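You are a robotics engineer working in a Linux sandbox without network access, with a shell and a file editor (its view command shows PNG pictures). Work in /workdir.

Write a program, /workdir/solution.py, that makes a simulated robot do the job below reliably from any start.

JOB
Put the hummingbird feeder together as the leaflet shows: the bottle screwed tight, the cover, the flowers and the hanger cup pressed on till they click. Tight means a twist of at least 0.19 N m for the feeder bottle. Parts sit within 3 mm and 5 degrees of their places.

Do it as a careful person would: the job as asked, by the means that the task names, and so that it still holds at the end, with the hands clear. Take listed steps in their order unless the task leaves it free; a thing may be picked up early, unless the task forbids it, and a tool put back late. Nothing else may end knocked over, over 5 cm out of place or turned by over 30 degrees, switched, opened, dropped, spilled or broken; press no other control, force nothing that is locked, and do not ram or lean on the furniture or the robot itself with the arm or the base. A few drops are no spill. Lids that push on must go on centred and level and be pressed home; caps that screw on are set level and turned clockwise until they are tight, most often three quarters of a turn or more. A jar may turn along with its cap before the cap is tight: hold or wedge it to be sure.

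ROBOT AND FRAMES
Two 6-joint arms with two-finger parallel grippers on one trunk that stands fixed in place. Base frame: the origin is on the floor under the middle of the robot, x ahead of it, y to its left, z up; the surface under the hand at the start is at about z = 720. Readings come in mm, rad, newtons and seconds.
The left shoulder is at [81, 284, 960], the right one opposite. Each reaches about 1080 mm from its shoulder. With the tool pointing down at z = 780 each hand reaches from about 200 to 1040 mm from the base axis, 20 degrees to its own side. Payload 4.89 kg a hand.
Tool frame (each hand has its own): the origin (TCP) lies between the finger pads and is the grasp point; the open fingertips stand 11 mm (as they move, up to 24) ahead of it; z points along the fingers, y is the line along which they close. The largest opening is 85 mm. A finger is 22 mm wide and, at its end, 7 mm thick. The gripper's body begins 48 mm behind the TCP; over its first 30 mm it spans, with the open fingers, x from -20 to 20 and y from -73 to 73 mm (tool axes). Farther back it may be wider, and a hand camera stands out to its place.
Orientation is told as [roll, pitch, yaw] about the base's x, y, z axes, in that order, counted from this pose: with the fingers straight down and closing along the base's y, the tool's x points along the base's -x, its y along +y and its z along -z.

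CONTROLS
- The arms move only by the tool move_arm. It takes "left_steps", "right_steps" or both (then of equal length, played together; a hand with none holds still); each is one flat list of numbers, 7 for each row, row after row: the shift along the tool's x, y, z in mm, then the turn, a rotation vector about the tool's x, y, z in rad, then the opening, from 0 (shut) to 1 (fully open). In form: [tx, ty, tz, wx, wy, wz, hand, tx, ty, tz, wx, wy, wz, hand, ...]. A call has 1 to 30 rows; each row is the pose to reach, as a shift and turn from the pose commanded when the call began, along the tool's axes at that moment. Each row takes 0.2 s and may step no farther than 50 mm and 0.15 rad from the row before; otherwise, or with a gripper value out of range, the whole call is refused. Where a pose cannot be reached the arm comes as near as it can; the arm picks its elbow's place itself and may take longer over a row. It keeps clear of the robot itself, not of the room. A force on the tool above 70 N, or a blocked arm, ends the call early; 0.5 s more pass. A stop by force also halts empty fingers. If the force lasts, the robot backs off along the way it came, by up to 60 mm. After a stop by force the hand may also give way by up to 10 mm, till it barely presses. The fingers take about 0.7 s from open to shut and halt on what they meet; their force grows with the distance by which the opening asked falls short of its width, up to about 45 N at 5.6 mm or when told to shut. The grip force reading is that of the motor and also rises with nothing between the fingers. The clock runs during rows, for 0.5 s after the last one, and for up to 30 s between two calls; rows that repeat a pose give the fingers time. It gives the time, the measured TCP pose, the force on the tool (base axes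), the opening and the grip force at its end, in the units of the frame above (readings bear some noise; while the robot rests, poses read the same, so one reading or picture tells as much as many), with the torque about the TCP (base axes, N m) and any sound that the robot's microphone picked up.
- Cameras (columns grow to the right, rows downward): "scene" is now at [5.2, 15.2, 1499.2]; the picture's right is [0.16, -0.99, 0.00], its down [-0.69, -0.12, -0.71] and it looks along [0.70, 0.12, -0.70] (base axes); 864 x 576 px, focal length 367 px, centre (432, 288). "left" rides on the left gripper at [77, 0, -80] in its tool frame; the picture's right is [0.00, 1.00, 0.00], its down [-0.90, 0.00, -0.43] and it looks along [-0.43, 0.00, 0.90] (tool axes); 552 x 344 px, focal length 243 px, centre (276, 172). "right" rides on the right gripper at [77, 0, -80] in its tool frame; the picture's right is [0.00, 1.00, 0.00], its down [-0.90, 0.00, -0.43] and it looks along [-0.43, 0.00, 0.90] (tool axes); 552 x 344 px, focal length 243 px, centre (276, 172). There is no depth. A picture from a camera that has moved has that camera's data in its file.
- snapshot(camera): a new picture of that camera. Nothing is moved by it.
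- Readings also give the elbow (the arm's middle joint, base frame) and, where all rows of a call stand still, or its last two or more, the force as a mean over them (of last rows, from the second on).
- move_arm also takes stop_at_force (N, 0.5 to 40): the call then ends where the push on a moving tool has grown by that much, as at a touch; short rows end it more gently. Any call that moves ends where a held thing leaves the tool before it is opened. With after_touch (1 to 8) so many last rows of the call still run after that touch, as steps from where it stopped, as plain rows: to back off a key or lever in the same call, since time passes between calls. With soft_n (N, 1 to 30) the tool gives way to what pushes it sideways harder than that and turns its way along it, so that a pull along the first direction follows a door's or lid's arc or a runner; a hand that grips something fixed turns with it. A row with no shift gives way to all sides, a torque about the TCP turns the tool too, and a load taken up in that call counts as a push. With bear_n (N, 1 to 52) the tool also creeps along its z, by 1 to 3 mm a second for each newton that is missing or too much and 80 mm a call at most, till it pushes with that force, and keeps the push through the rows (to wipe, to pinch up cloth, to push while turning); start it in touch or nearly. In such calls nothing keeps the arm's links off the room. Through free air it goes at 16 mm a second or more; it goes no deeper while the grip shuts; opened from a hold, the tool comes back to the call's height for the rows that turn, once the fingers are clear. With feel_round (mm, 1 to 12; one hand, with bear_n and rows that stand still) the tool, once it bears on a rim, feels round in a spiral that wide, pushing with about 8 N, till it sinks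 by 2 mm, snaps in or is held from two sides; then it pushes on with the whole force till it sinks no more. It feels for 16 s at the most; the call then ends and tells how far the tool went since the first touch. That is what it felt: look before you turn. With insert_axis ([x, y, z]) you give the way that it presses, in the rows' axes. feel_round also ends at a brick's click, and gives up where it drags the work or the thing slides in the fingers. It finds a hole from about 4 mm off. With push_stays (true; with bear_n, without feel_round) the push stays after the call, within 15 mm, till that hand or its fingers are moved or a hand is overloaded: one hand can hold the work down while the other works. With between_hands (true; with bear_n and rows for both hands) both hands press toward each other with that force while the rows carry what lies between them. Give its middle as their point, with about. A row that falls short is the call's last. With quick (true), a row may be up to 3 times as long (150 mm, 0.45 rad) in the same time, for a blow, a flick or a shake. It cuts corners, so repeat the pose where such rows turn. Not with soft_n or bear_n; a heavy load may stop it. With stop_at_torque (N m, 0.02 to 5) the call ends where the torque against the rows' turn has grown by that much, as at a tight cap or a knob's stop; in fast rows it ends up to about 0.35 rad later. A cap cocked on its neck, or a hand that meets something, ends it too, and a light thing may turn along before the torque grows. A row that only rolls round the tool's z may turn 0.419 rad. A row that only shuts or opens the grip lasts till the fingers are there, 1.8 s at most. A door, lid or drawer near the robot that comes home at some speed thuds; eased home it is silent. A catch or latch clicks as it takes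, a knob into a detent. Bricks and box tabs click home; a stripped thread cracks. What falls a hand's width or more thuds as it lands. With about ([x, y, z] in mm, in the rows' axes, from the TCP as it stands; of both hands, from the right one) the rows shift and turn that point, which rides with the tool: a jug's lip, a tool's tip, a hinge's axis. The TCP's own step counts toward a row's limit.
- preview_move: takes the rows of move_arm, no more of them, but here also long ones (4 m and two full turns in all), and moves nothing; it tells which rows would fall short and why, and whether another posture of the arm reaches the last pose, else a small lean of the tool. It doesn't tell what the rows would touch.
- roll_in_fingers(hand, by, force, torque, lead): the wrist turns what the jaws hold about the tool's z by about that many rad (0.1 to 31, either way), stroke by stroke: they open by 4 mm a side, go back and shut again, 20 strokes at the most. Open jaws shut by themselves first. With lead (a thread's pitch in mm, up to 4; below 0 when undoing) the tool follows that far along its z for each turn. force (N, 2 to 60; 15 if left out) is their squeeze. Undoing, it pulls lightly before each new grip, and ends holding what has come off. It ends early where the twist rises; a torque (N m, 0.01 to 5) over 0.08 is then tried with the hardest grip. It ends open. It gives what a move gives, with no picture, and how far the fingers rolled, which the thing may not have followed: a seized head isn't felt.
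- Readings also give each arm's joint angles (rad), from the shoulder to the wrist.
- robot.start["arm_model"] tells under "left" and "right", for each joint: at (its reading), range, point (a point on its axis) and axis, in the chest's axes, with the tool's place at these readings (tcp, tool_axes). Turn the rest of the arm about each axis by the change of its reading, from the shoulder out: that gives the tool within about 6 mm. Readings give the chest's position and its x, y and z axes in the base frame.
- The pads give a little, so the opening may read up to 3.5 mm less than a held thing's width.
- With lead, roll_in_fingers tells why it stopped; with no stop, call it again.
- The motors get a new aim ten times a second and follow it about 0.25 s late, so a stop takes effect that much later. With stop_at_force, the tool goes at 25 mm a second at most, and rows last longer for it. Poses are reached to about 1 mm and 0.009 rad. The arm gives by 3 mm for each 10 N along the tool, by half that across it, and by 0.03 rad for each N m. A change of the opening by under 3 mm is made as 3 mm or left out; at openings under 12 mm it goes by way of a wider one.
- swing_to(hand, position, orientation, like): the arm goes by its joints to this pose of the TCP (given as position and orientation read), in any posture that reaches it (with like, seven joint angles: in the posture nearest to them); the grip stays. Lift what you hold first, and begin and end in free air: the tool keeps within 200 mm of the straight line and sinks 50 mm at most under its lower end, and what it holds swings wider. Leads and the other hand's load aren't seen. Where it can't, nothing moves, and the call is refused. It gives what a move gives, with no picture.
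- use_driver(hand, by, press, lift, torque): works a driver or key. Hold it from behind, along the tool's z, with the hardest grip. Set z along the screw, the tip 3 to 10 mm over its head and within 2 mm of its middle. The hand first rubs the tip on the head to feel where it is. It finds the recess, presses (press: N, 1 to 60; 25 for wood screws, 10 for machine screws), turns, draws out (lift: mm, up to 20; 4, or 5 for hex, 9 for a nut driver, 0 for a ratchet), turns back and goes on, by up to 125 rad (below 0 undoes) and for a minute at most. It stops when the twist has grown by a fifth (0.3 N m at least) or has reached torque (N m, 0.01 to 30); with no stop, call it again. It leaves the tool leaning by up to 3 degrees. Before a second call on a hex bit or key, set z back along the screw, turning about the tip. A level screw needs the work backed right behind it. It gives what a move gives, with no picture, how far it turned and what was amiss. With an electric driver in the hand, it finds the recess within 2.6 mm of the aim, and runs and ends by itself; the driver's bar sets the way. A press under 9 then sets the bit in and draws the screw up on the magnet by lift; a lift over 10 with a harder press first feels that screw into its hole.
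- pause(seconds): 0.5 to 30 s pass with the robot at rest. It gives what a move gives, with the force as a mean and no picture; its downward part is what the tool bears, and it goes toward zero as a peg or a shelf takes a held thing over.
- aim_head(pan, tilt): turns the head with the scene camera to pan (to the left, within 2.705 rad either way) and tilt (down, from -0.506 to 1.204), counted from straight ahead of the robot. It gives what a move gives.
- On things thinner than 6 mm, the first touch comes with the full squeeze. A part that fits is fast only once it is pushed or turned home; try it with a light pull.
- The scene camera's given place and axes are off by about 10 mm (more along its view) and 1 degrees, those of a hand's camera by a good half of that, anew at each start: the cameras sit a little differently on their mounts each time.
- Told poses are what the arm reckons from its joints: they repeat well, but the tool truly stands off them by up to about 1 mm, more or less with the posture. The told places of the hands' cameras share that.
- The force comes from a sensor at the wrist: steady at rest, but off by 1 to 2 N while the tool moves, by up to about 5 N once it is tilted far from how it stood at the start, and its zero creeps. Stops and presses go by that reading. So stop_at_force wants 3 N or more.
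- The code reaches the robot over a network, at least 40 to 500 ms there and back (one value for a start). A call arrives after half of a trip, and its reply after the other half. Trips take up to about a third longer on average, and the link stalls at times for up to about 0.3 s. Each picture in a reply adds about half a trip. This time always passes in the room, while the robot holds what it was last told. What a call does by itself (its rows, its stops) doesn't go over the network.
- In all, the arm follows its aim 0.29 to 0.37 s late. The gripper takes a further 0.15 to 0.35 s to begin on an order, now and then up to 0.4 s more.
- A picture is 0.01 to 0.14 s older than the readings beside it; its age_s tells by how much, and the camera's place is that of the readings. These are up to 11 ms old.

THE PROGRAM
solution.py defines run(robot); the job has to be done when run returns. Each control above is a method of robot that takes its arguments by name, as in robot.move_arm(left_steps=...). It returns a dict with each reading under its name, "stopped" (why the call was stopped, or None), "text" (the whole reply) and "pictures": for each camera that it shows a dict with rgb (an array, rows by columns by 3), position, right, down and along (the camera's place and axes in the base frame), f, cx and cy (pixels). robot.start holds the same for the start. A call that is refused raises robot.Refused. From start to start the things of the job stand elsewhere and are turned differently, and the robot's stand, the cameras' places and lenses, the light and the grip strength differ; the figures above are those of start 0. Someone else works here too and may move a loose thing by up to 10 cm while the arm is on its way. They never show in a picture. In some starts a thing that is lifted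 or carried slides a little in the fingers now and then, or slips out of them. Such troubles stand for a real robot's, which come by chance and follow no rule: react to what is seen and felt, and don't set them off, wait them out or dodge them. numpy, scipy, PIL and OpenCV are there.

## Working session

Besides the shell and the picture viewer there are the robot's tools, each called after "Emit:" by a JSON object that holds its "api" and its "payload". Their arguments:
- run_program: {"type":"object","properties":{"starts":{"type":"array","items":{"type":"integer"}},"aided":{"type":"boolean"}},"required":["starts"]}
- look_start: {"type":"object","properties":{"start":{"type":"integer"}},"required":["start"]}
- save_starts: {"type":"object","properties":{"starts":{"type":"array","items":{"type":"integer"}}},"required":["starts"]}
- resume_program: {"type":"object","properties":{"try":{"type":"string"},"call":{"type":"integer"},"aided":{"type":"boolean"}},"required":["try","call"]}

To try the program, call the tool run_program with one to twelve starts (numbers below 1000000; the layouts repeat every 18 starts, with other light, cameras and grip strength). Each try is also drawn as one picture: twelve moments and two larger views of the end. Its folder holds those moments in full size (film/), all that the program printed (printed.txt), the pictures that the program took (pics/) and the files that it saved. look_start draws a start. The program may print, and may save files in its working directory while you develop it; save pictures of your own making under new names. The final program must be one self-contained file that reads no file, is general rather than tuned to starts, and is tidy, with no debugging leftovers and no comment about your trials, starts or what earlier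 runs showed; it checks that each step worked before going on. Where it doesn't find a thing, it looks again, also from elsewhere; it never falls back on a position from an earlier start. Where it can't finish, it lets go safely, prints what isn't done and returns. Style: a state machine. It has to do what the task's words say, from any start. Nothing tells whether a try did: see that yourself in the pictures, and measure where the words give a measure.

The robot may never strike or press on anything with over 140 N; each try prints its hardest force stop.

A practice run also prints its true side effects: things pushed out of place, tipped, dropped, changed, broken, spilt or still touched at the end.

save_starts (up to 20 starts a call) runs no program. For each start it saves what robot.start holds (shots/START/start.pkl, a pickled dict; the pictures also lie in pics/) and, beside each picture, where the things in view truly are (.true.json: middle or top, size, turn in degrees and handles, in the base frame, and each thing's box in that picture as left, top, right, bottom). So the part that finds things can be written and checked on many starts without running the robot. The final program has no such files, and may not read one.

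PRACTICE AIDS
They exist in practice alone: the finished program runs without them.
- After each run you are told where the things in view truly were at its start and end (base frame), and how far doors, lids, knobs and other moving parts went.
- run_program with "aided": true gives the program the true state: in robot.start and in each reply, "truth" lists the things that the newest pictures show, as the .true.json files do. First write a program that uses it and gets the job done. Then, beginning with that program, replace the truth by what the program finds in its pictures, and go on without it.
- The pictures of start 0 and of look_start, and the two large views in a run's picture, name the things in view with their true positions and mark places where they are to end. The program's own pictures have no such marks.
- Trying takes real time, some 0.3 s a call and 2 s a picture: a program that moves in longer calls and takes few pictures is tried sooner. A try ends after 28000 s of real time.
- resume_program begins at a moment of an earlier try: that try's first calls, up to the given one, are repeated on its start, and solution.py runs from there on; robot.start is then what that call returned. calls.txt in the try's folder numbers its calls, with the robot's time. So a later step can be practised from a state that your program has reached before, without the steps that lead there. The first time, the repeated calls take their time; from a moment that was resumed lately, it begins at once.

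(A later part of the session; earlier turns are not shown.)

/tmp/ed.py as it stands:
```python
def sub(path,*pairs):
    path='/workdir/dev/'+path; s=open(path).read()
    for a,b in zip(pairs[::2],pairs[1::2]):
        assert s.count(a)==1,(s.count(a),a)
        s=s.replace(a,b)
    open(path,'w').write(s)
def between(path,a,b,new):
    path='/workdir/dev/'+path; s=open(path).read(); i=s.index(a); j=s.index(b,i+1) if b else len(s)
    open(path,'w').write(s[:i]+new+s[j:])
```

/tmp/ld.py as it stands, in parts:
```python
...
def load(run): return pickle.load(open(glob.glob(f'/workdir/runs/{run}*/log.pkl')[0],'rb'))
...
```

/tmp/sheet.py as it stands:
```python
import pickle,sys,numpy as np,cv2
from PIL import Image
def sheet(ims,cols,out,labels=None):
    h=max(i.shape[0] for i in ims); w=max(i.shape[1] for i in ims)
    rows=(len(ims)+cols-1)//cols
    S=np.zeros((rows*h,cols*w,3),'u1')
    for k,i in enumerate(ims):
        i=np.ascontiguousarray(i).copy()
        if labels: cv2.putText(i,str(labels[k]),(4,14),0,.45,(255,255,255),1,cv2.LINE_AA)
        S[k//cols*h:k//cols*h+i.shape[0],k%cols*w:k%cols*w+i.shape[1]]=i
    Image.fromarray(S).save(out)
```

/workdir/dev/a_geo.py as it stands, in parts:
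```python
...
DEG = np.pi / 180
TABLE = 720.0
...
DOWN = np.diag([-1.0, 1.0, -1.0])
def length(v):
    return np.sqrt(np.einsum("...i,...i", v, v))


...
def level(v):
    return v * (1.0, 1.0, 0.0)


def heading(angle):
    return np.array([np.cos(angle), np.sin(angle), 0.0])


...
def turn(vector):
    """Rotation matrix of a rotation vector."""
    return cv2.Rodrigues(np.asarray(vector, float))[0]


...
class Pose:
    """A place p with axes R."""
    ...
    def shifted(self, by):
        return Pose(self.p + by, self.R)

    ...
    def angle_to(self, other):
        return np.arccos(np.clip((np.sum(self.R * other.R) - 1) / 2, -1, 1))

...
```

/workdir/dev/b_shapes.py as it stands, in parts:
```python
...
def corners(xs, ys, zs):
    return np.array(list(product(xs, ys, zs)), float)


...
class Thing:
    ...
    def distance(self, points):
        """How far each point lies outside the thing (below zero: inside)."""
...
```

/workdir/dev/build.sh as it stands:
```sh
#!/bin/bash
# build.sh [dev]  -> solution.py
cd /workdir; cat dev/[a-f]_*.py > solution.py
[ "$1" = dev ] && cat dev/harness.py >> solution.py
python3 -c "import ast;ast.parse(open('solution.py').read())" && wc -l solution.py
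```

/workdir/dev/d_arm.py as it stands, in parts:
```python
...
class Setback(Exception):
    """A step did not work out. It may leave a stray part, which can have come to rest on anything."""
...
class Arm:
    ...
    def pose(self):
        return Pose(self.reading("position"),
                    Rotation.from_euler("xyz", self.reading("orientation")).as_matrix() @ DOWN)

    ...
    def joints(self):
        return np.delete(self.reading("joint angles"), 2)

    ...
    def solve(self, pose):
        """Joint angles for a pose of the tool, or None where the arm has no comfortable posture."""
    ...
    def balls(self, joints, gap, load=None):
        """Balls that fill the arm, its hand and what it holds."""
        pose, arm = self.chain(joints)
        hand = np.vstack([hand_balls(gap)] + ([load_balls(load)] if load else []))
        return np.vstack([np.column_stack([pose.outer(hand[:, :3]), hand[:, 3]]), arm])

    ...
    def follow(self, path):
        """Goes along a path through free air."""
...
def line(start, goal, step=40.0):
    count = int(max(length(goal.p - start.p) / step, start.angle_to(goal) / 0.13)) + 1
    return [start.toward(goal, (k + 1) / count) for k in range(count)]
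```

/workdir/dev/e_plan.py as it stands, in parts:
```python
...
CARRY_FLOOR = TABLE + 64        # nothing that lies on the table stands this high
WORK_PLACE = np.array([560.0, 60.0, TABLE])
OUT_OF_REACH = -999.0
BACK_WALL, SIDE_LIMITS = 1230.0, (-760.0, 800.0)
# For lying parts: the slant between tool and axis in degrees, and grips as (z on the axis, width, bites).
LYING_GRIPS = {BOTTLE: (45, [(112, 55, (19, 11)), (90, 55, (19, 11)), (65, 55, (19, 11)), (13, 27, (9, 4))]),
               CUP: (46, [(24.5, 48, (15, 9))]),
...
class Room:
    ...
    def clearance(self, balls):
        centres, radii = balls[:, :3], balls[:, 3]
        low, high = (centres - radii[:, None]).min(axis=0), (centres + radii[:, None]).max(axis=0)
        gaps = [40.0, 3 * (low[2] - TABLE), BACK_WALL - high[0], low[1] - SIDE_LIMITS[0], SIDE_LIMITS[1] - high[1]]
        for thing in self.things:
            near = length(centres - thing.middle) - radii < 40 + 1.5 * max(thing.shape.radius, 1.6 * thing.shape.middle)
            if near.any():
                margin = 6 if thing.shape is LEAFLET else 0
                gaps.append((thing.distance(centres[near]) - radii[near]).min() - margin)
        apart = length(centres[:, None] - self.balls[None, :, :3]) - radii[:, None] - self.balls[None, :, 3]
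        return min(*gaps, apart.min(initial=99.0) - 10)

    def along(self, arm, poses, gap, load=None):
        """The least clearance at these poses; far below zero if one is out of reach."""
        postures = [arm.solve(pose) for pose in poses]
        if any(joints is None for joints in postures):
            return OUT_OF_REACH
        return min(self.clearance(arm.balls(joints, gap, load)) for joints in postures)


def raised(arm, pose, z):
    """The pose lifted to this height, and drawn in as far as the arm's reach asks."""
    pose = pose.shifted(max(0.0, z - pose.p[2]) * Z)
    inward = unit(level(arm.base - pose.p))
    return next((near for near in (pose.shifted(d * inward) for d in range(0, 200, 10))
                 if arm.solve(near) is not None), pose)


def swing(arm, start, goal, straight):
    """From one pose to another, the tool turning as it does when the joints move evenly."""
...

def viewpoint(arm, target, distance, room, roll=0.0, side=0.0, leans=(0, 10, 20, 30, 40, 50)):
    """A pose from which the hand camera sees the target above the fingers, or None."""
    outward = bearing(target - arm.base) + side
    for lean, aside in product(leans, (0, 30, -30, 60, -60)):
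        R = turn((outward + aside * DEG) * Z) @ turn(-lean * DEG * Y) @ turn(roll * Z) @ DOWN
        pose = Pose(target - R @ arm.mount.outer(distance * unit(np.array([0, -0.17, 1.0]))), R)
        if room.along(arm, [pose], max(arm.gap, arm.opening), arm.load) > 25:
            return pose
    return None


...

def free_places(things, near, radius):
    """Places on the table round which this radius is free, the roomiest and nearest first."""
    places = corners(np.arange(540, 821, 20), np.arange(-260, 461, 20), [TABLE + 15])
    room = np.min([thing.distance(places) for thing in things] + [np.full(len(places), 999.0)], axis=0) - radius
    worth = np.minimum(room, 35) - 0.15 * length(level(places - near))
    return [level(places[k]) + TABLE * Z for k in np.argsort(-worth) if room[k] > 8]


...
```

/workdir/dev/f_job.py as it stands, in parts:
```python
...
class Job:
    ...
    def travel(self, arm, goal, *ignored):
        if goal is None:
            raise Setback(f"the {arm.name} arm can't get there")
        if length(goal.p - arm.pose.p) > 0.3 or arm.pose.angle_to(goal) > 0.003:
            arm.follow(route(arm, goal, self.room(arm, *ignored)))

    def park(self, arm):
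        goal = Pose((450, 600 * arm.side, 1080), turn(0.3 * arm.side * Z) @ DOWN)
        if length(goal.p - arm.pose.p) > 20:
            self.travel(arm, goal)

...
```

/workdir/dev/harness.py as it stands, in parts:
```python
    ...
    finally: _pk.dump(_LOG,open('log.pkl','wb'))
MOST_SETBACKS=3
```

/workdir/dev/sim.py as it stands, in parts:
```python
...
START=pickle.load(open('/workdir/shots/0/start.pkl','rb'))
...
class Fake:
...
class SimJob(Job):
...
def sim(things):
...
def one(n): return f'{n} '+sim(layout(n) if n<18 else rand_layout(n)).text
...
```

```bash
cd /workdir && cat > /tmp/e7.py <<'E'
exec(open('/tmp/ed.py').read())
between('e_plan.py','def free_places(',None,'''def place_worth(places, things, near, radius):
    """How good places are for something of this radius: roomy, near, and well within reach. -inf if taken."""
    room = np.min([thing.distance(places + 15 * Z) for thing in things] + [np.full(len(places), 999.0)], axis=0) - radius
    worth = np.minimum(room, 35) - 0.15 * length(places - near) - 0.5 * np.maximum(places[:, 0] - 740, 0)
    return np.where(room > 8, worth, -np.inf)


def free_places(things, near, radius):
    """Places on the table round which this radius is free, the best first."""
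    places = corners(np.arange(540, 821, 20), np.arange(-260, 461, 20), [TABLE])
    worth = place_worth(places, things, near, radius)
    return [places[k] for k in np.argsort(-worth) if worth[k] > -np.inf]


def is_good_place(place, things):
    """Whether the dish stands about as well where it is as it would anywhere else."""
    best = free_places(things, WORK_PLACE, 90)[:1]
    worth = place_worth(np.array([place] + best), things, WORK_PLACE, 90)
    return worth[0] >= worth[-1] - 10
''')
sub('e_plan.py','WORK_PLACE = np.array([560.0, 60.0, TABLE])','WORK_PLACE = np.array([660.0, 60.0, TABLE])')
E
python3 /tmp/e7.py; time python3 dev/sim.py "list(range(18))+list(range(100,160))" > /tmp/sim1.txt; cut -c1-200 /tmp/sim1.txt | awk 'NR<=18 || /BAD/'
```

```text
0 ok  cpu12 rows881 at[580  20] lays:di low:[] 
1 BAD cpu12 rows709 at[660 160] lays:di low:[] ['screw: no clear way for the left arm'] part bottle [957.  37. 748.] tilt90 dir-113
2 ok  cpu13 rows904 at[740 100] lays:di,bo low:[] 
3 ok  cpu14 rows836 at[540  40] lays:di low:[('cu', (0.24))] 
4 ok  cpu12 rows941 at[660  60] lays:di,bo low:[] 
5 ok  cpu7 rows860 at[560 -60] lays:di,cu low:[] 
6 ok  cpu13 rows948 at[660  80] lays:di,bo,cu low:[] 
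7 ok  cpu10 rows874 at[715 197] lays:fl,cu low:[] 
8 ok  cpu10 rows861 at[580  40] lays:di low:[] 
9 ok  cpu12 rows937 at[540 200] lays:di,cu low:[('cu', (0.24))] 
10 ok  cpu13 rows793 at[680 120] lays:di low:[] 
11 ok  cpu12 rows819 at[580 180] lays:di low:[('cu', (0.25))] 
12 ok  cpu16 rows994 at[620  80] lays:di,bo,cu low:[] 
13 ok  cpu12 rows1026 at[600 120] lays:di,fl,cu low:[] 
14 ok  cpu8 rows942 at[580 120] lays:di,bo,cu low:[('cu', (0.24))] 
15 ok  cpu14 rows894 at[660 140] lays:di,bo low:[] 
16 ok  cpu9 rows909 at[704 251] lays:bo,cu low:[] 
17 ok  cpu8 rows877 at[580 200] lays:di,bo low:[('cu', (0.24))] 
100 BAD cpu6 rows523 at[740 200] lays:di low:[] ['choose: no hand can take the bottle'] part bottle [1058.   41.  748.] tilt90 dir178
104 BAD cpu4 rows467 at[540  20] lays:di low:[] ['choose: no hand can take the flower'] part flower [1031.  -41.  734.] tilt63 dir-126
108 BAD cpu8 rows756 at[720  60] lays:di,fl low:[] ['approach: no clear way for the left arm'] part cup [676. 589. 744.] tilt92 dir129
109 BAD cpu6 rows641 at[653 166] lays: low:[] ['screw: no clear way for the left arm'] part bottle [1045. -238.  748.] tilt90 dir-129
114 BAD cpu4 rows417 at[700 120] lays:di low:[] ['choose: no hand can take the flower'] part flower [1113. -303.  734.] tilt63 dir-127
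139 BAD cpu1 rows123 at[660 200] lays:di low:[] ['approach: no clear way for the left arm'] part cover [611. 649. 732.] tilt0 dir0
146 BAD cpu12 rows601 at[560  60] lays:di,fl low:[] ['choose: no hand can take the bottle'] part bottle [1092.  -73.  748.] tilt90 dir149
147 BAD cpu7 rows462 at[600  60] lays:di low:[] ['choose: no hand can take the flower'] part flower [1040.  -22.  721.] tilt180 dir-91
real	7m3.361s
user	12m57.528s
sys	0m0.300s
```

```bash
cd /workdir && cat > /tmp/t.py <<'E'
import sys; sys.argv=['x']; __name__='x'
exec(open('/workdir/dev/sim.py').read())
f=Fake(); j=SimJob(f)
arm=j.arms[0]
for lean in (0,20,30,40,45,50,60):
    out=[]
    for z in (750,830):
      for roll in (0,90,180):
        best=0
        for r in range(800,1250,5):
            R=turn(-lean*DEG*Y)@turn(roll*DEG*Z)@DOWN
            R2=turn(-0.4*Z)@R
            if arm.solve(Pose(level(arm.base)+r*heading(-.4)+z*Z,R2)) is not None: best=r
        out.append(best)
    print(lean,out)
print(START['arm_model']['left'])
E
python3 /tmp/t.py | cut -c1-1500
```

```text
0 [915, 915, 0, 905, 905, 0]
20 [990, 990, 0, 990, 990, 0]
30 [1020, 1020, 0, 1025, 1025, 0]
40 [1045, 1045, 0, 1050, 1050, 0]
45 [1050, 1050, 0, 1055, 1055, 0]
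50 [1055, 1055, 0, 1065, 1065, 0]
60 [1055, 1055, 0, 1070, 1070, 0]
{'at': [-0.15341, 0.14155, 0.0, 1.87152, 2.01341, 1.57097, -0.15359], 'range': [[-2.96706, 2.96706], [-1.65806, 1.95477], [0.0, 0.0], [0.03491, 2.86234], [-1.15192, 4.76475], [-2.96706, 2.96706], [-3.05433, 3.05433]], 'point': [[60.0, 420.0, 0.0], [81.1, 283.6, 0.0], [81.1, 283.6, 0.0], [120.3, 422.2, 420.8], [470.4, 476.4, 253.0], [489.8, 350.9, 253.0], [588.7, 366.2, 153.0]], 'axis': [[0.0, 0.0, -1.0], [-0.1529, 0.9882, 0.0], [0.0, 0.0, 0.0], [-0.1529, 0.9882, 0.0], [0.1529, -0.9882, 0.0], [0.9882, 0.1529, 0.0004], [-0.0004, -0.0002, 1.0]], 'slides': [False, False, False, False, False, False, False], 'tcp': [588.7, 366.2, 11.0], 'tool_axes': [[-1.0, 0.0001, -0.0004], [0.0001, 1.0, 0.0002], [0.0004, 0.0002, -1.0]]}
```

```bash
cd /workdir && cat > /tmp/t.py <<'E'
import sys; sys.argv=['x']; __name__='x'
exec(open('/workdir/dev/sim.py').read())
_route=route
def route(arm,goal,room):
    try: return _route(arm,goal,room)
    except Setback:
        start,gap=arm.pose,max(arm.gap,arm.opening)
        print('FAIL',arm.name,start.p.round(),goal.p.round(),arm.joints.round(2),arm.solve(goal).round(2),'ends',room.clearance(arm.balls(arm.joints,gap,arm.load)),room.along(arm,[goal],gap,arm.load),file=sys.stderr)
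        for rise,straight in product((0,45,110,220,300),(True,False)):
            height=(min if rise==0 else max)(start.p[2],goal.p[2])+max(rise-20,0)
            up,down=raised(arm,start,height),raised(arm,goal,height); ac=swing(arm,up,down,straight)
            print(rise,straight,ac and round(room.along(arm,ac,gap,arm.load)),[round(room.along(arm,l,gap,arm.load)) for l in (line(start,up,20),line(down,goal,20))],file=sys.stderr)
        raise
for n in (1,108,139): print(one(n))
E
python3 /tmp/t.py 2>&1 | cut -c1-250
```

```text
FAIL left [582. 115. 841.] [ 450.  600. 1080.] [0.53 0.56 2.02 2.97 2.16 0.93] [-0.75 -0.19  1.9   1.71  1.57 -0.45] ends 38.22212397470949 40.0
0 True 11 [38, 40]
0 False -33 [38, 40]
45 True -59 [-59, 40]
45 False -74 [-59, 40]
110 True -70 [-69, 40]
110 False -83 [-69, 40]
220 True -10 [-79, 40]
220 False -4 [-79, 40]
300 True 40 [-79, 40]
300 False 40 [-79, 40]
FAIL left [720.  60. 983.] [648. 611. 831.] [0.32 0.64 1.12 1.76 1.57 0.  ] [-0.8   0.51  2.02  2.62  0.88  1.43] ends 40.0 4.191784888736038
0 True 4 [40, 4]
0 False 4 [40, 4]
45 True 4 [40, 4]
45 False 4 [40, 4]
110 True 4 [40, 4]
110 False 4 [40, 4]
220 True 4 [40, 4]
220 False 4 [40, 4]
300 True 4 [40, 4]
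300 False 4 [40, 4]
FAIL left [648. 145. 829.] [619. 654. 836.] [ 0.24  0.64  1.52  1.98  1.59 -0.11] [-0.61  0.54  1.66  2.03  1.59 -0.09] ends 40.0 6.402119166301873
0 True 6 [40, 6]
0 False 6 [40, 6]
45 True 6 [40, 6]
45 False 6 [40, 6]
110 True 6 [40, 6]
110 False 6 [40, 6]
220 True 6 [40, 6]
220 False 6 [40, 6]
300 True 6 [40, 6]
300 False 6 [40, 6]
1 BAD cpu12 rows709 at[660 160] lays:di low:[] ['screw: no clear way for the left arm'] part bottle [957.  37. 748.] tilt90 dir-113
108 BAD cpu8 rows756 at[720  60] lays:di,fl low:[] ['approach: no clear way for the left arm'] part cup [676. 589. 744.] tilt92 dir129
139 BAD cpu1 rows123 at[660 200] lays:di low:[] ['approach: no clear way for the left arm'] part cover [611. 649. 732.] tilt0 dir0
```

```bash
cd /workdir && python3 - <<'E'
import sys; sys.path.insert(0,'/tmp')
from sheet import sheet
import pickle
ims=[pickle.load(open(f'shots/{n}/start.pkl','rb'))['pictures']['scene']['rgb'] for n in (7,14,10,3)]
sheet(ims,2,'/tmp/o.png',[7,14,10,3])
E
```

```text
(no output)
```

View /tmp/o.png

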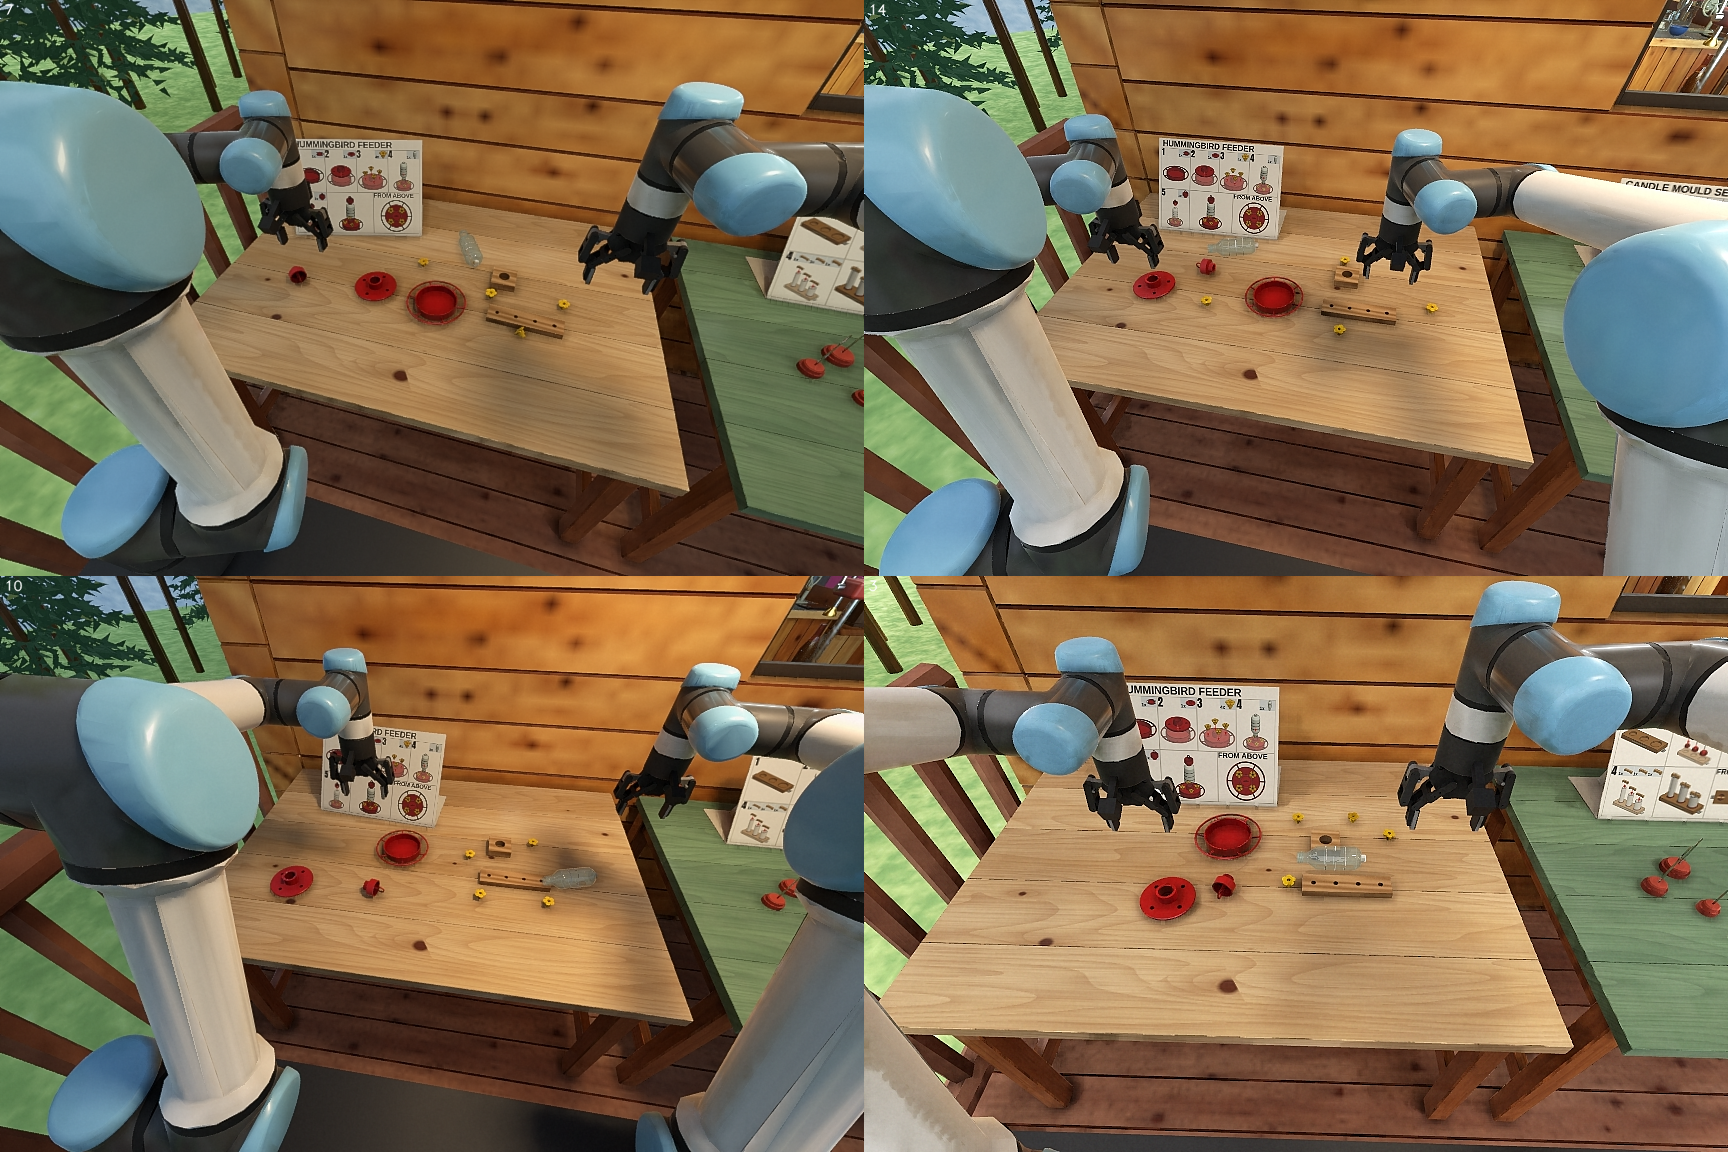

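```bash
cd /workdir && cat > /tmp/e8.py <<'E'
exec(open('/tmp/ed.py').read())
sub('e_plan.py',
'''        gaps = [40.0, 3 * (low[2] - TABLE), BACK_WALL - high[0], low[1] - SIDE_LIMITS[0], SIDE_LIMITS[1] - high[1]]
''','''        if high[0] > BACK_WALL or low[1] < SIDE_LIMITS[0] or high[1] > SIDE_LIMITS[1]:
            return OUT_OF_REACH
        gaps = [40.0, 3 * (low[2] - TABLE)]
''',
'''(112, 55, (19, 11)), (90, 55, (19, 11)), (65, 55, (19, 11)), (13, 27, (9, 4))]''','''(z, 55, (19, 11)) for z in (112, 128, 90, 65)] + [(13, 27, (9, 4))]''')
between('e_plan.py','def route(','def viewpoint(','''def route(arm, start, goal, room):
    """The lowest path that stays clear: up, across and down. None if there is none."""
    gap = max(arm.gap, arm.opening)
    at_ends = [room.along(arm, [pose], gap, arm.load) for pose in (start, goal)]
    far = length(level(goal.p - start.p)) > 25 or start.angle_to(goal) > 0.3
    for rise, straight in product((0, 20, 45, 75, 110, 160, 220, 300), (True, False)):
        height = (min if rise == 0 else max)(start.p[2], goal.p[2]) + max(rise - 20, 0)
        up, down = raised(arm, start, height), raised(arm, goal, height)
        across = swing(arm, up, down, straight)
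        if across is None or room.along(arm, across, gap, arm.load) < (18 if far else np.clip(min(at_ends) - 3, -5, 18)):
            continue
        lowest = min((balls[:, 2] - balls[:, 3]).min()
                     for balls in (arm.balls(arm.solve(pose), gap, arm.load) for pose in across))
        legs = [line(start, up, 20), line(down, goal, 20)]
        if (lowest > CARRY_FLOOR or not far) and all(
                room.along(arm, leg, gap, arm.load) > min(10, end - 3) for leg, end in zip(legs, at_ends)):
            return line(start, up) + [up] + across + [down] + line(down, goal)
    return None


def way(arm, goal, room):
    """A route from where the arm is, with a detour to one side if need be."""
    start = arm.pose
    if goal is None or arm.solve(goal) is None:
        raise Setback(f"the {arm.name} arm can't get there")
    path = route(arm, start, goal, room)
    for end, aside in product((start, goal), (130 * arm.side * Y, -130 * X, -130 * arm.side * Y)):
        via = end.shifted(aside + 30 * Z)
        if path is None and room.along(arm, [via], max(arm.gap, arm.opening), arm.load) > 20:
            legs = route(arm, start, via, room), route(arm, via, goal, room)
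            path = legs[0] + legs[1] if all(legs) else None
    if path is None:
        raise Setback(f"no clear way for the {arm.name} arm")
    return path


''')
between('f_job.py','        if goal is None:\n            raise Setback(f"the {arm.name} arm can','    def park(','''        if goal is None or length(goal.p - arm.pose.p) > 0.3 or arm.pose.angle_to(goal) > 0.003:
            arm.follow(way(arm, goal, self.room(arm, *ignored)))

''')
E
python3 /tmp/e8.py; time python3 dev/sim.py "[1,108,109,139,100,146]+list(range(160,200))" > /tmp/sim1.txt; cut -c1-200 /tmp/sim1.txt | awk 'NR<=6 || /BAD/'
```

```text
1 ok  cpu14 rows910 at[660 160] lays:di,cu low:[] 
108 ok  cpu8 rows889 at[720  60] lays:di,fl low:[] 
109 ok  cpu7 rows885 at[653 166] lays:cu low:[] 
139 ok  cpu11 rows1031 at[660 200] lays:di,bo,cu low:[] 
100 ok  cpu8 rows938 at[740 200] lays:di,bo low:[] 
146 BAD cpu13 rows601 at[560  60] lays:di,fl low:[] ['choose: no hand can take the bottle'] part bottle [1092.  -73.  748.] tilt90 dir149
180 BAD cpu4 rows426 at[580 140] lays:di low:[] ['choose: no hand can take the flower'] part flower [1114.  236.  743.] tilt0 dir0
real	3m30.435s
user	6m50.116s
sys	0m0.111s
```

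```bash
cd /workdir && sed -i 's/^MOST_SETBACKS=3/MOST_SETBACKS=5/' dev/harness.py && dev/build.sh dev && python3 -c "import solution" && mkdir -p versions/v2 && cp dev/*.py versions/v2/
```

```text
2005 solution.py
```

Emit:
{"api": "run_program", "payload": {"starts": [43,30,50,46,34,35], "aided": true}}

```text
start 43: the program ran to its end; ended at 612 s after 251 calls; force stops 0; side effects: none; picture: runs/022_start43/film.png
truly, at the start (base frame, mm): feeder dish middle [715.0, 197.0, 733.0], turned 88.0 degrees; feeder cover middle [737.0, 383.0, 736.0], turned 30.0 degrees; feeder flower middle [864.0, 276.0, 732.0], turned 54.0 degrees; feeder flower middle [786.0, 57.0, 732.0], turned 145.0 degrees; feeder flower middle [672.0, -41.0, 729.0], turned -28.0 degrees; feeder flower middle [796.0, -141.0, 732.0], turned -63.0 degrees; feeder bottle middle [958.0, 153.0, 748.0], turned -63.0 degrees; hanger cup middle [701.0, 607.0, 744.0], turned -135.0 degrees; flower block middle [716.0, -45.0, 729.0], turned -93.0 degrees; bottle block middle [860.0, 30.0, 732.0], turned -90.0 degrees
truly, at the end (base frame, mm): feeder dish middle [717.0, 197.0, 733.0], turned 85.0 degrees; feeder cover middle [717.0, 197.0, 756.0], turned 24.0 degrees; feeder flower middle [678.0, 211.0, 754.0], turned 46.0 degrees; feeder flower middle [755.0, 182.0, 754.0], turned 149.0 degrees; feeder flower middle [702.0, 158.0, 754.0], turned -39.0 degrees; feeder flower middle [731.0, 235.0, 754.0], turned 4.0 degrees; feeder bottle middle [717.0, 197.0, 831.0], turned 161.0 degrees; hanger cup middle [717.0, 197.0, 931.0], turned 165.0 degrees
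the cover is on: it clicked
the flower is on: it clicked
the flower is on: it clicked
the flower is on: it clicked
the flower is on: it clicked
the bottle is in the collar
the bottle took 3.0 turns and 0.34 N m; it stands -0.5 mm off its seat
the cup is on: it clicked
the feeder is put together

start 30: the program ran to its end; ended at 713 s after 305 calls; force stops 0; side effects: none; picture: runs/022_start30/film.png
truly, at the start (base frame, mm): feeder dish middle [877.0, 156.0, 733.0], turned 88.0 degrees; feeder cover middle [937.0, 390.0, 736.0], turned -160.0 degrees; feeder flower middle [697.0, -173.0, 732.0], turned -27.0 degrees; feeder flower middle [672.0, -66.0, 732.0], turned -105.0 degrees; feeder flower middle [884.0, -206.0, 732.0], turned 124.0 degrees; feeder flower middle [855.0, -97.0, 732.0], turned -151.0 degrees; feeder bottle middle [1054.0, -129.0, 748.0], turned 5.0 degrees; hanger cup middle [840.0, 550.0, 744.0], turned -150.0 degrees; flower block middle [775.0, -65.0, 729.0], turned -90.0 degrees
truly, at the end (base frame, mm): feeder dish middle [625.0, 78.0, 733.0], turned 99.0 degrees; feeder cover middle [625.0, 78.0, 756.0], turned -172.0 degrees; feeder flower middle [592.0, 103.0, 754.0], turned -27.0 degrees; feeder flower middle [658.0, 54.0, 754.0], turned -98.0 degrees; feeder flower middle [601.0, 46.0, 754.0], turned -149.0 degrees; feeder flower middle [650.0, 111.0, 754.0], turned -95.0 degrees; feeder bottle middle [625.0, 78.0, 831.0], turned 154.0 degrees; hanger cup middle [625.0, 78.0, 931.0], turned 150.0 degrees
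lay_down: the dish has slipped out of the fingers
the cover is on: it clicked
the flower is on: it clicked
the flower is on: it clicked
the flower is on: it clicked
the flower is on: it clicked
the bottle is in the collar
the bottle took 3.0 turns and 0.36 N m; it stands -0.3 mm off its seat
the cup is on: it clicked
the feeder is put together

start 50: the program ran to its end; ended at 642 s after 276 calls; force stops 0; side effects: none; picture: runs/022_start50/film.png
truly, at the start (base frame, mm): feeder dish middle [783.0, 223.0, 733.0], turned 72.0 degrees; feeder cover middle [771.0, 580.0, 736.0], turned -19.0 degrees; feeder flower middle [727.0, 402.0, 732.0], turned -167.0 degrees; feeder flower middle [981.0, 43.0, 732.0], turned 61.0 degrees; feeder flower middle [818.0, -210.0, 732.0], turned 127.0 degrees; feeder flower middle [690.0, 29.0, 732.0], turned 78.0 degrees; feeder bottle middle [969.0, 400.0, 748.0], turned 18.0 degrees; hanger cup middle [863.0, 457.0, 744.0], turned 85.0 degrees; flower block middle [775.0, -15.0, 729.0], turned -90.0 degrees
truly, at the end (base frame, mm): feeder dish middle [584.0, 116.0, 733.0], turned 38.0 degrees; feeder cover middle [584.0, 116.0, 756.0], turned -23.0 degrees; feeder flower middle [622.0, 132.0, 754.0], turned -170.0 degrees; feeder flower middle [569.0, 154.0, 754.0], turned 15.0 degrees; feeder flower middle [599.0, 78.0, 754.0], turned 131.0 degrees; feeder flower middle [546.0, 101.0, 754.0], turned 87.0 degrees; feeder bottle middle [584.0, 116.0, 831.0], turned 167.0 degrees; hanger cup middle [584.0, 116.0, 931.0], turned -180.0 degrees
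the cover is on: it clicked
the flower is on: it clicked
the flower is on: it clicked
the flower is on: it clicked
the flower is on: it clicked
the bottle is in the collar
the bottle took 3.0 turns and 0.44 N m; it stands +0.4 mm off its seat
the cup is on: it clicked
the feeder is put together

start 46: the program ran to its end; ended at 823 s after 335 calls; force stops 0; side effects: none; picture: runs/022_start46/film.png
truly, at the start (base frame, mm): feeder dish middle [807.0, 234.0, 733.0], turned -168.0 degrees; feeder cover middle [627.0, 523.0, 736.0], turned -162.0 degrees; feeder flower middle [805.0, 21.0, 732.0], turned 83.0 degrees; feeder flower middle [650.0, -203.0, 732.0], turned -35.0 degrees; feeder flower middle [889.0, -174.0, 732.0], turned 147.0 degrees; feeder flower middle [650.0, -19.0, 732.0], turned 138.0 degrees; feeder bottle middle [736.0, -269.0, 749.0], turned -158.0 degrees; hanger cup middle [624.0, 274.0, 744.0], turned -100.0 degrees; flower block middle [725.0, -115.0, 729.0], turned -90.0 degrees; bottle block middle [860.0, -70.0, 732.0], turned -90.0 degrees
truly, at the end (base frame, mm): feeder dish middle [683.0, 121.0, 733.0], turned 178.0 degrees; feeder cover middle [683.0, 121.0, 756.0], turned 179.0 degrees; feeder flower middle [711.0, 91.0, 754.0], turned 43.0 degrees; feeder flower middle [654.0, 93.0, 754.0], turned -25.0 degrees; feeder flower middle [713.0, 149.0, 754.0], turned 149.0 degrees; feeder flower middle [655.0, 151.0, 754.0], turned 90.0 degrees; feeder bottle middle [683.0, 121.0, 831.0], turned -111.0 degrees; hanger cup middle [683.0, 121.0, 931.0], turned -167.0 degrees
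the cover is on: it clicked
the flower is on: it clicked
the flower is on: it clicked
the flower is on: it clicked
lay_down: the flower has slipped out of the fingers
the flower is on: it clicked
the bottle is in the collar
the bottle took 3.0 turns and 0.34 N m; it stands +1.3 mm off its seat
the cup is on: it clicked
the feeder is put together

start 34: the program ran to its end; ended at 731 s after 335 calls; force stops 0; side effects: none; picture: runs/022_start34/film.png
truly, at the start (base frame, mm): feeder dish middle [704.0, 251.0, 733.0], turned 96.0 degrees; feeder cover middle [747.0, 497.0, 736.0], turned -91.0 degrees; feeder flower middle [802.0, 126.0, 732.0], turned -92.0 degrees; feeder flower middle [888.0, 182.0, 732.0], turned -15.0 degrees; feeder flower middle [660.0, -60.0, 732.0], turned 146.0 degrees; feeder flower middle [525.0, 154.0, 732.0], turned -144.0 degrees; feeder bottle middle [1017.0, 65.0, 748.0], turned 9.0 degrees; hanger cup middle [814.0, 612.0, 744.0], turned -13.0 degrees; flower block middle [725.0, -15.0, 729.0], turned -90.0 degrees
truly, at the end (base frame, mm): feeder dish middle [703.0, 248.0, 733.0], turned 92.0 degrees; feeder cover middle [703.0, 248.0, 756.0], turned -87.0 degrees; feeder flower middle [676.0, 217.0, 754.0], turned -54.0 degrees; feeder flower middle [731.0, 278.0, 754.0], turned 3.0 degrees; feeder flower middle [734.0, 220.0, 754.0], turned 147.0 degrees; feeder flower middle [673.0, 275.0, 754.0], turned -141.0 degrees; feeder bottle middle [703.0, 248.0, 831.0], turned 150.0 degrees; hanger cup middle [703.0, 248.0, 931.0], turned -180.0 degrees
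the cover is on: it clicked
the flower is on: it clicked
the flower is on: it clicked
the flower is on: it clicked
the flower is on: it clicked
the bottle is in the collar
the bottle took 3.0 turns and 0.35 N m; it stands -1.1 mm off its seat
mount: the cup could not be lined up
the cup is on: it clicked
the feeder is put together

start 35: the program ran to its end; ended at 648 s after 267 calls; force stops 0; side effects: none; picture: runs/022_start35/film.png
truly, at the start (base frame, mm): feeder dish middle [880.0, 195.0, 733.0], turned 92.0 degrees; feeder cover middle [751.0, 414.0, 736.0], turned -47.0 degrees; feeder flower middle [582.0, 51.0, 732.0], turned -157.0 degrees; feeder flower middle [730.0, 158.0, 732.0], turned 157.0 degrees; feeder flower middle [724.0, 30.0, 732.0], turned 168.0 degrees; feeder flower middle [815.0, 71.0, 732.0], turned -27.0 degrees; feeder bottle middle [991.0, 15.0, 748.0], turned 5.0 degrees; hanger cup middle [766.0, 575.0, 744.0], turned -49.0 degrees; flower block middle [775.0, -65.0, 729.0], turned -90.0 degrees; bottle block middle [910.0, -20.0, 732.0], turned -90.0 degrees
truly, at the end (base frame, mm): feeder dish middle [583.0, 197.0, 733.0], turned 98.0 degrees; feeder cover middle [583.0, 197.0, 756.0], turned -52.0 degrees; feeder flower middle [624.0, 192.0, 754.0], turned -155.0 degrees; feeder flower middle [542.0, 201.0, 754.0], turned 160.0 degrees; feeder flower middle [588.0, 237.0, 754.0], turned 100.0 degrees; feeder flower middle [578.0, 156.0, 754.0], turned -85.0 degrees; feeder bottle middle [583.0, 197.0, 831.0], turned 170.0 degrees; hanger cup middle [583.0, 197.0, 931.0], turned 21.0 degrees
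the cover is on: it clicked
the flower is on: it clicked
the flower is on: it clicked
the flower is on: it clicked
the flower is on: it clicked
the bottle is in the collar
the bottle took 3.0 turns and 0.34 N m; it stands -0.3 mm off its seat
the cup is on: it clicked
the feeder is put together
```

```bash
cd /workdir; ls; wc -l dev/*.py; cat /tmp/tr; ls tries 2>/dev/null | tail -20
```

```text
dev
pics
runs
shots
solution.py
start0
versions
   106 dev/a_geo.py
   143 dev/b_shapes.py
    89 dev/base0.py
   555 dev/c_vision.py
   199 dev/d_arm.py
   264 dev/e_plan.py
   658 dev/f_job.py
    80 dev/harness.py
   113 dev/sim.py
    71 dev/vis0.py
  2278 total
#!/bin/bash
# tr RUN [from-regex]: condensed trace
grep -hv "^[0-9]* t[0-9.]* move_arm [a-z]* n[0-9]* {} .*gap[0-9.]*  $" /workdir/runs/$1*/trace.txt | sed -e 's/stopped in row/STOP/; s/(\(left\|right\) hand): the force on the tool changed[a-z ,.]*//; s/move_arm //; s/stop_at_force/saf/; s/^   # //; s/dish with cover/base/; s/  */ /g' | sed -n "${2:-1},${3:-\$}p" | cut -c1-170
```

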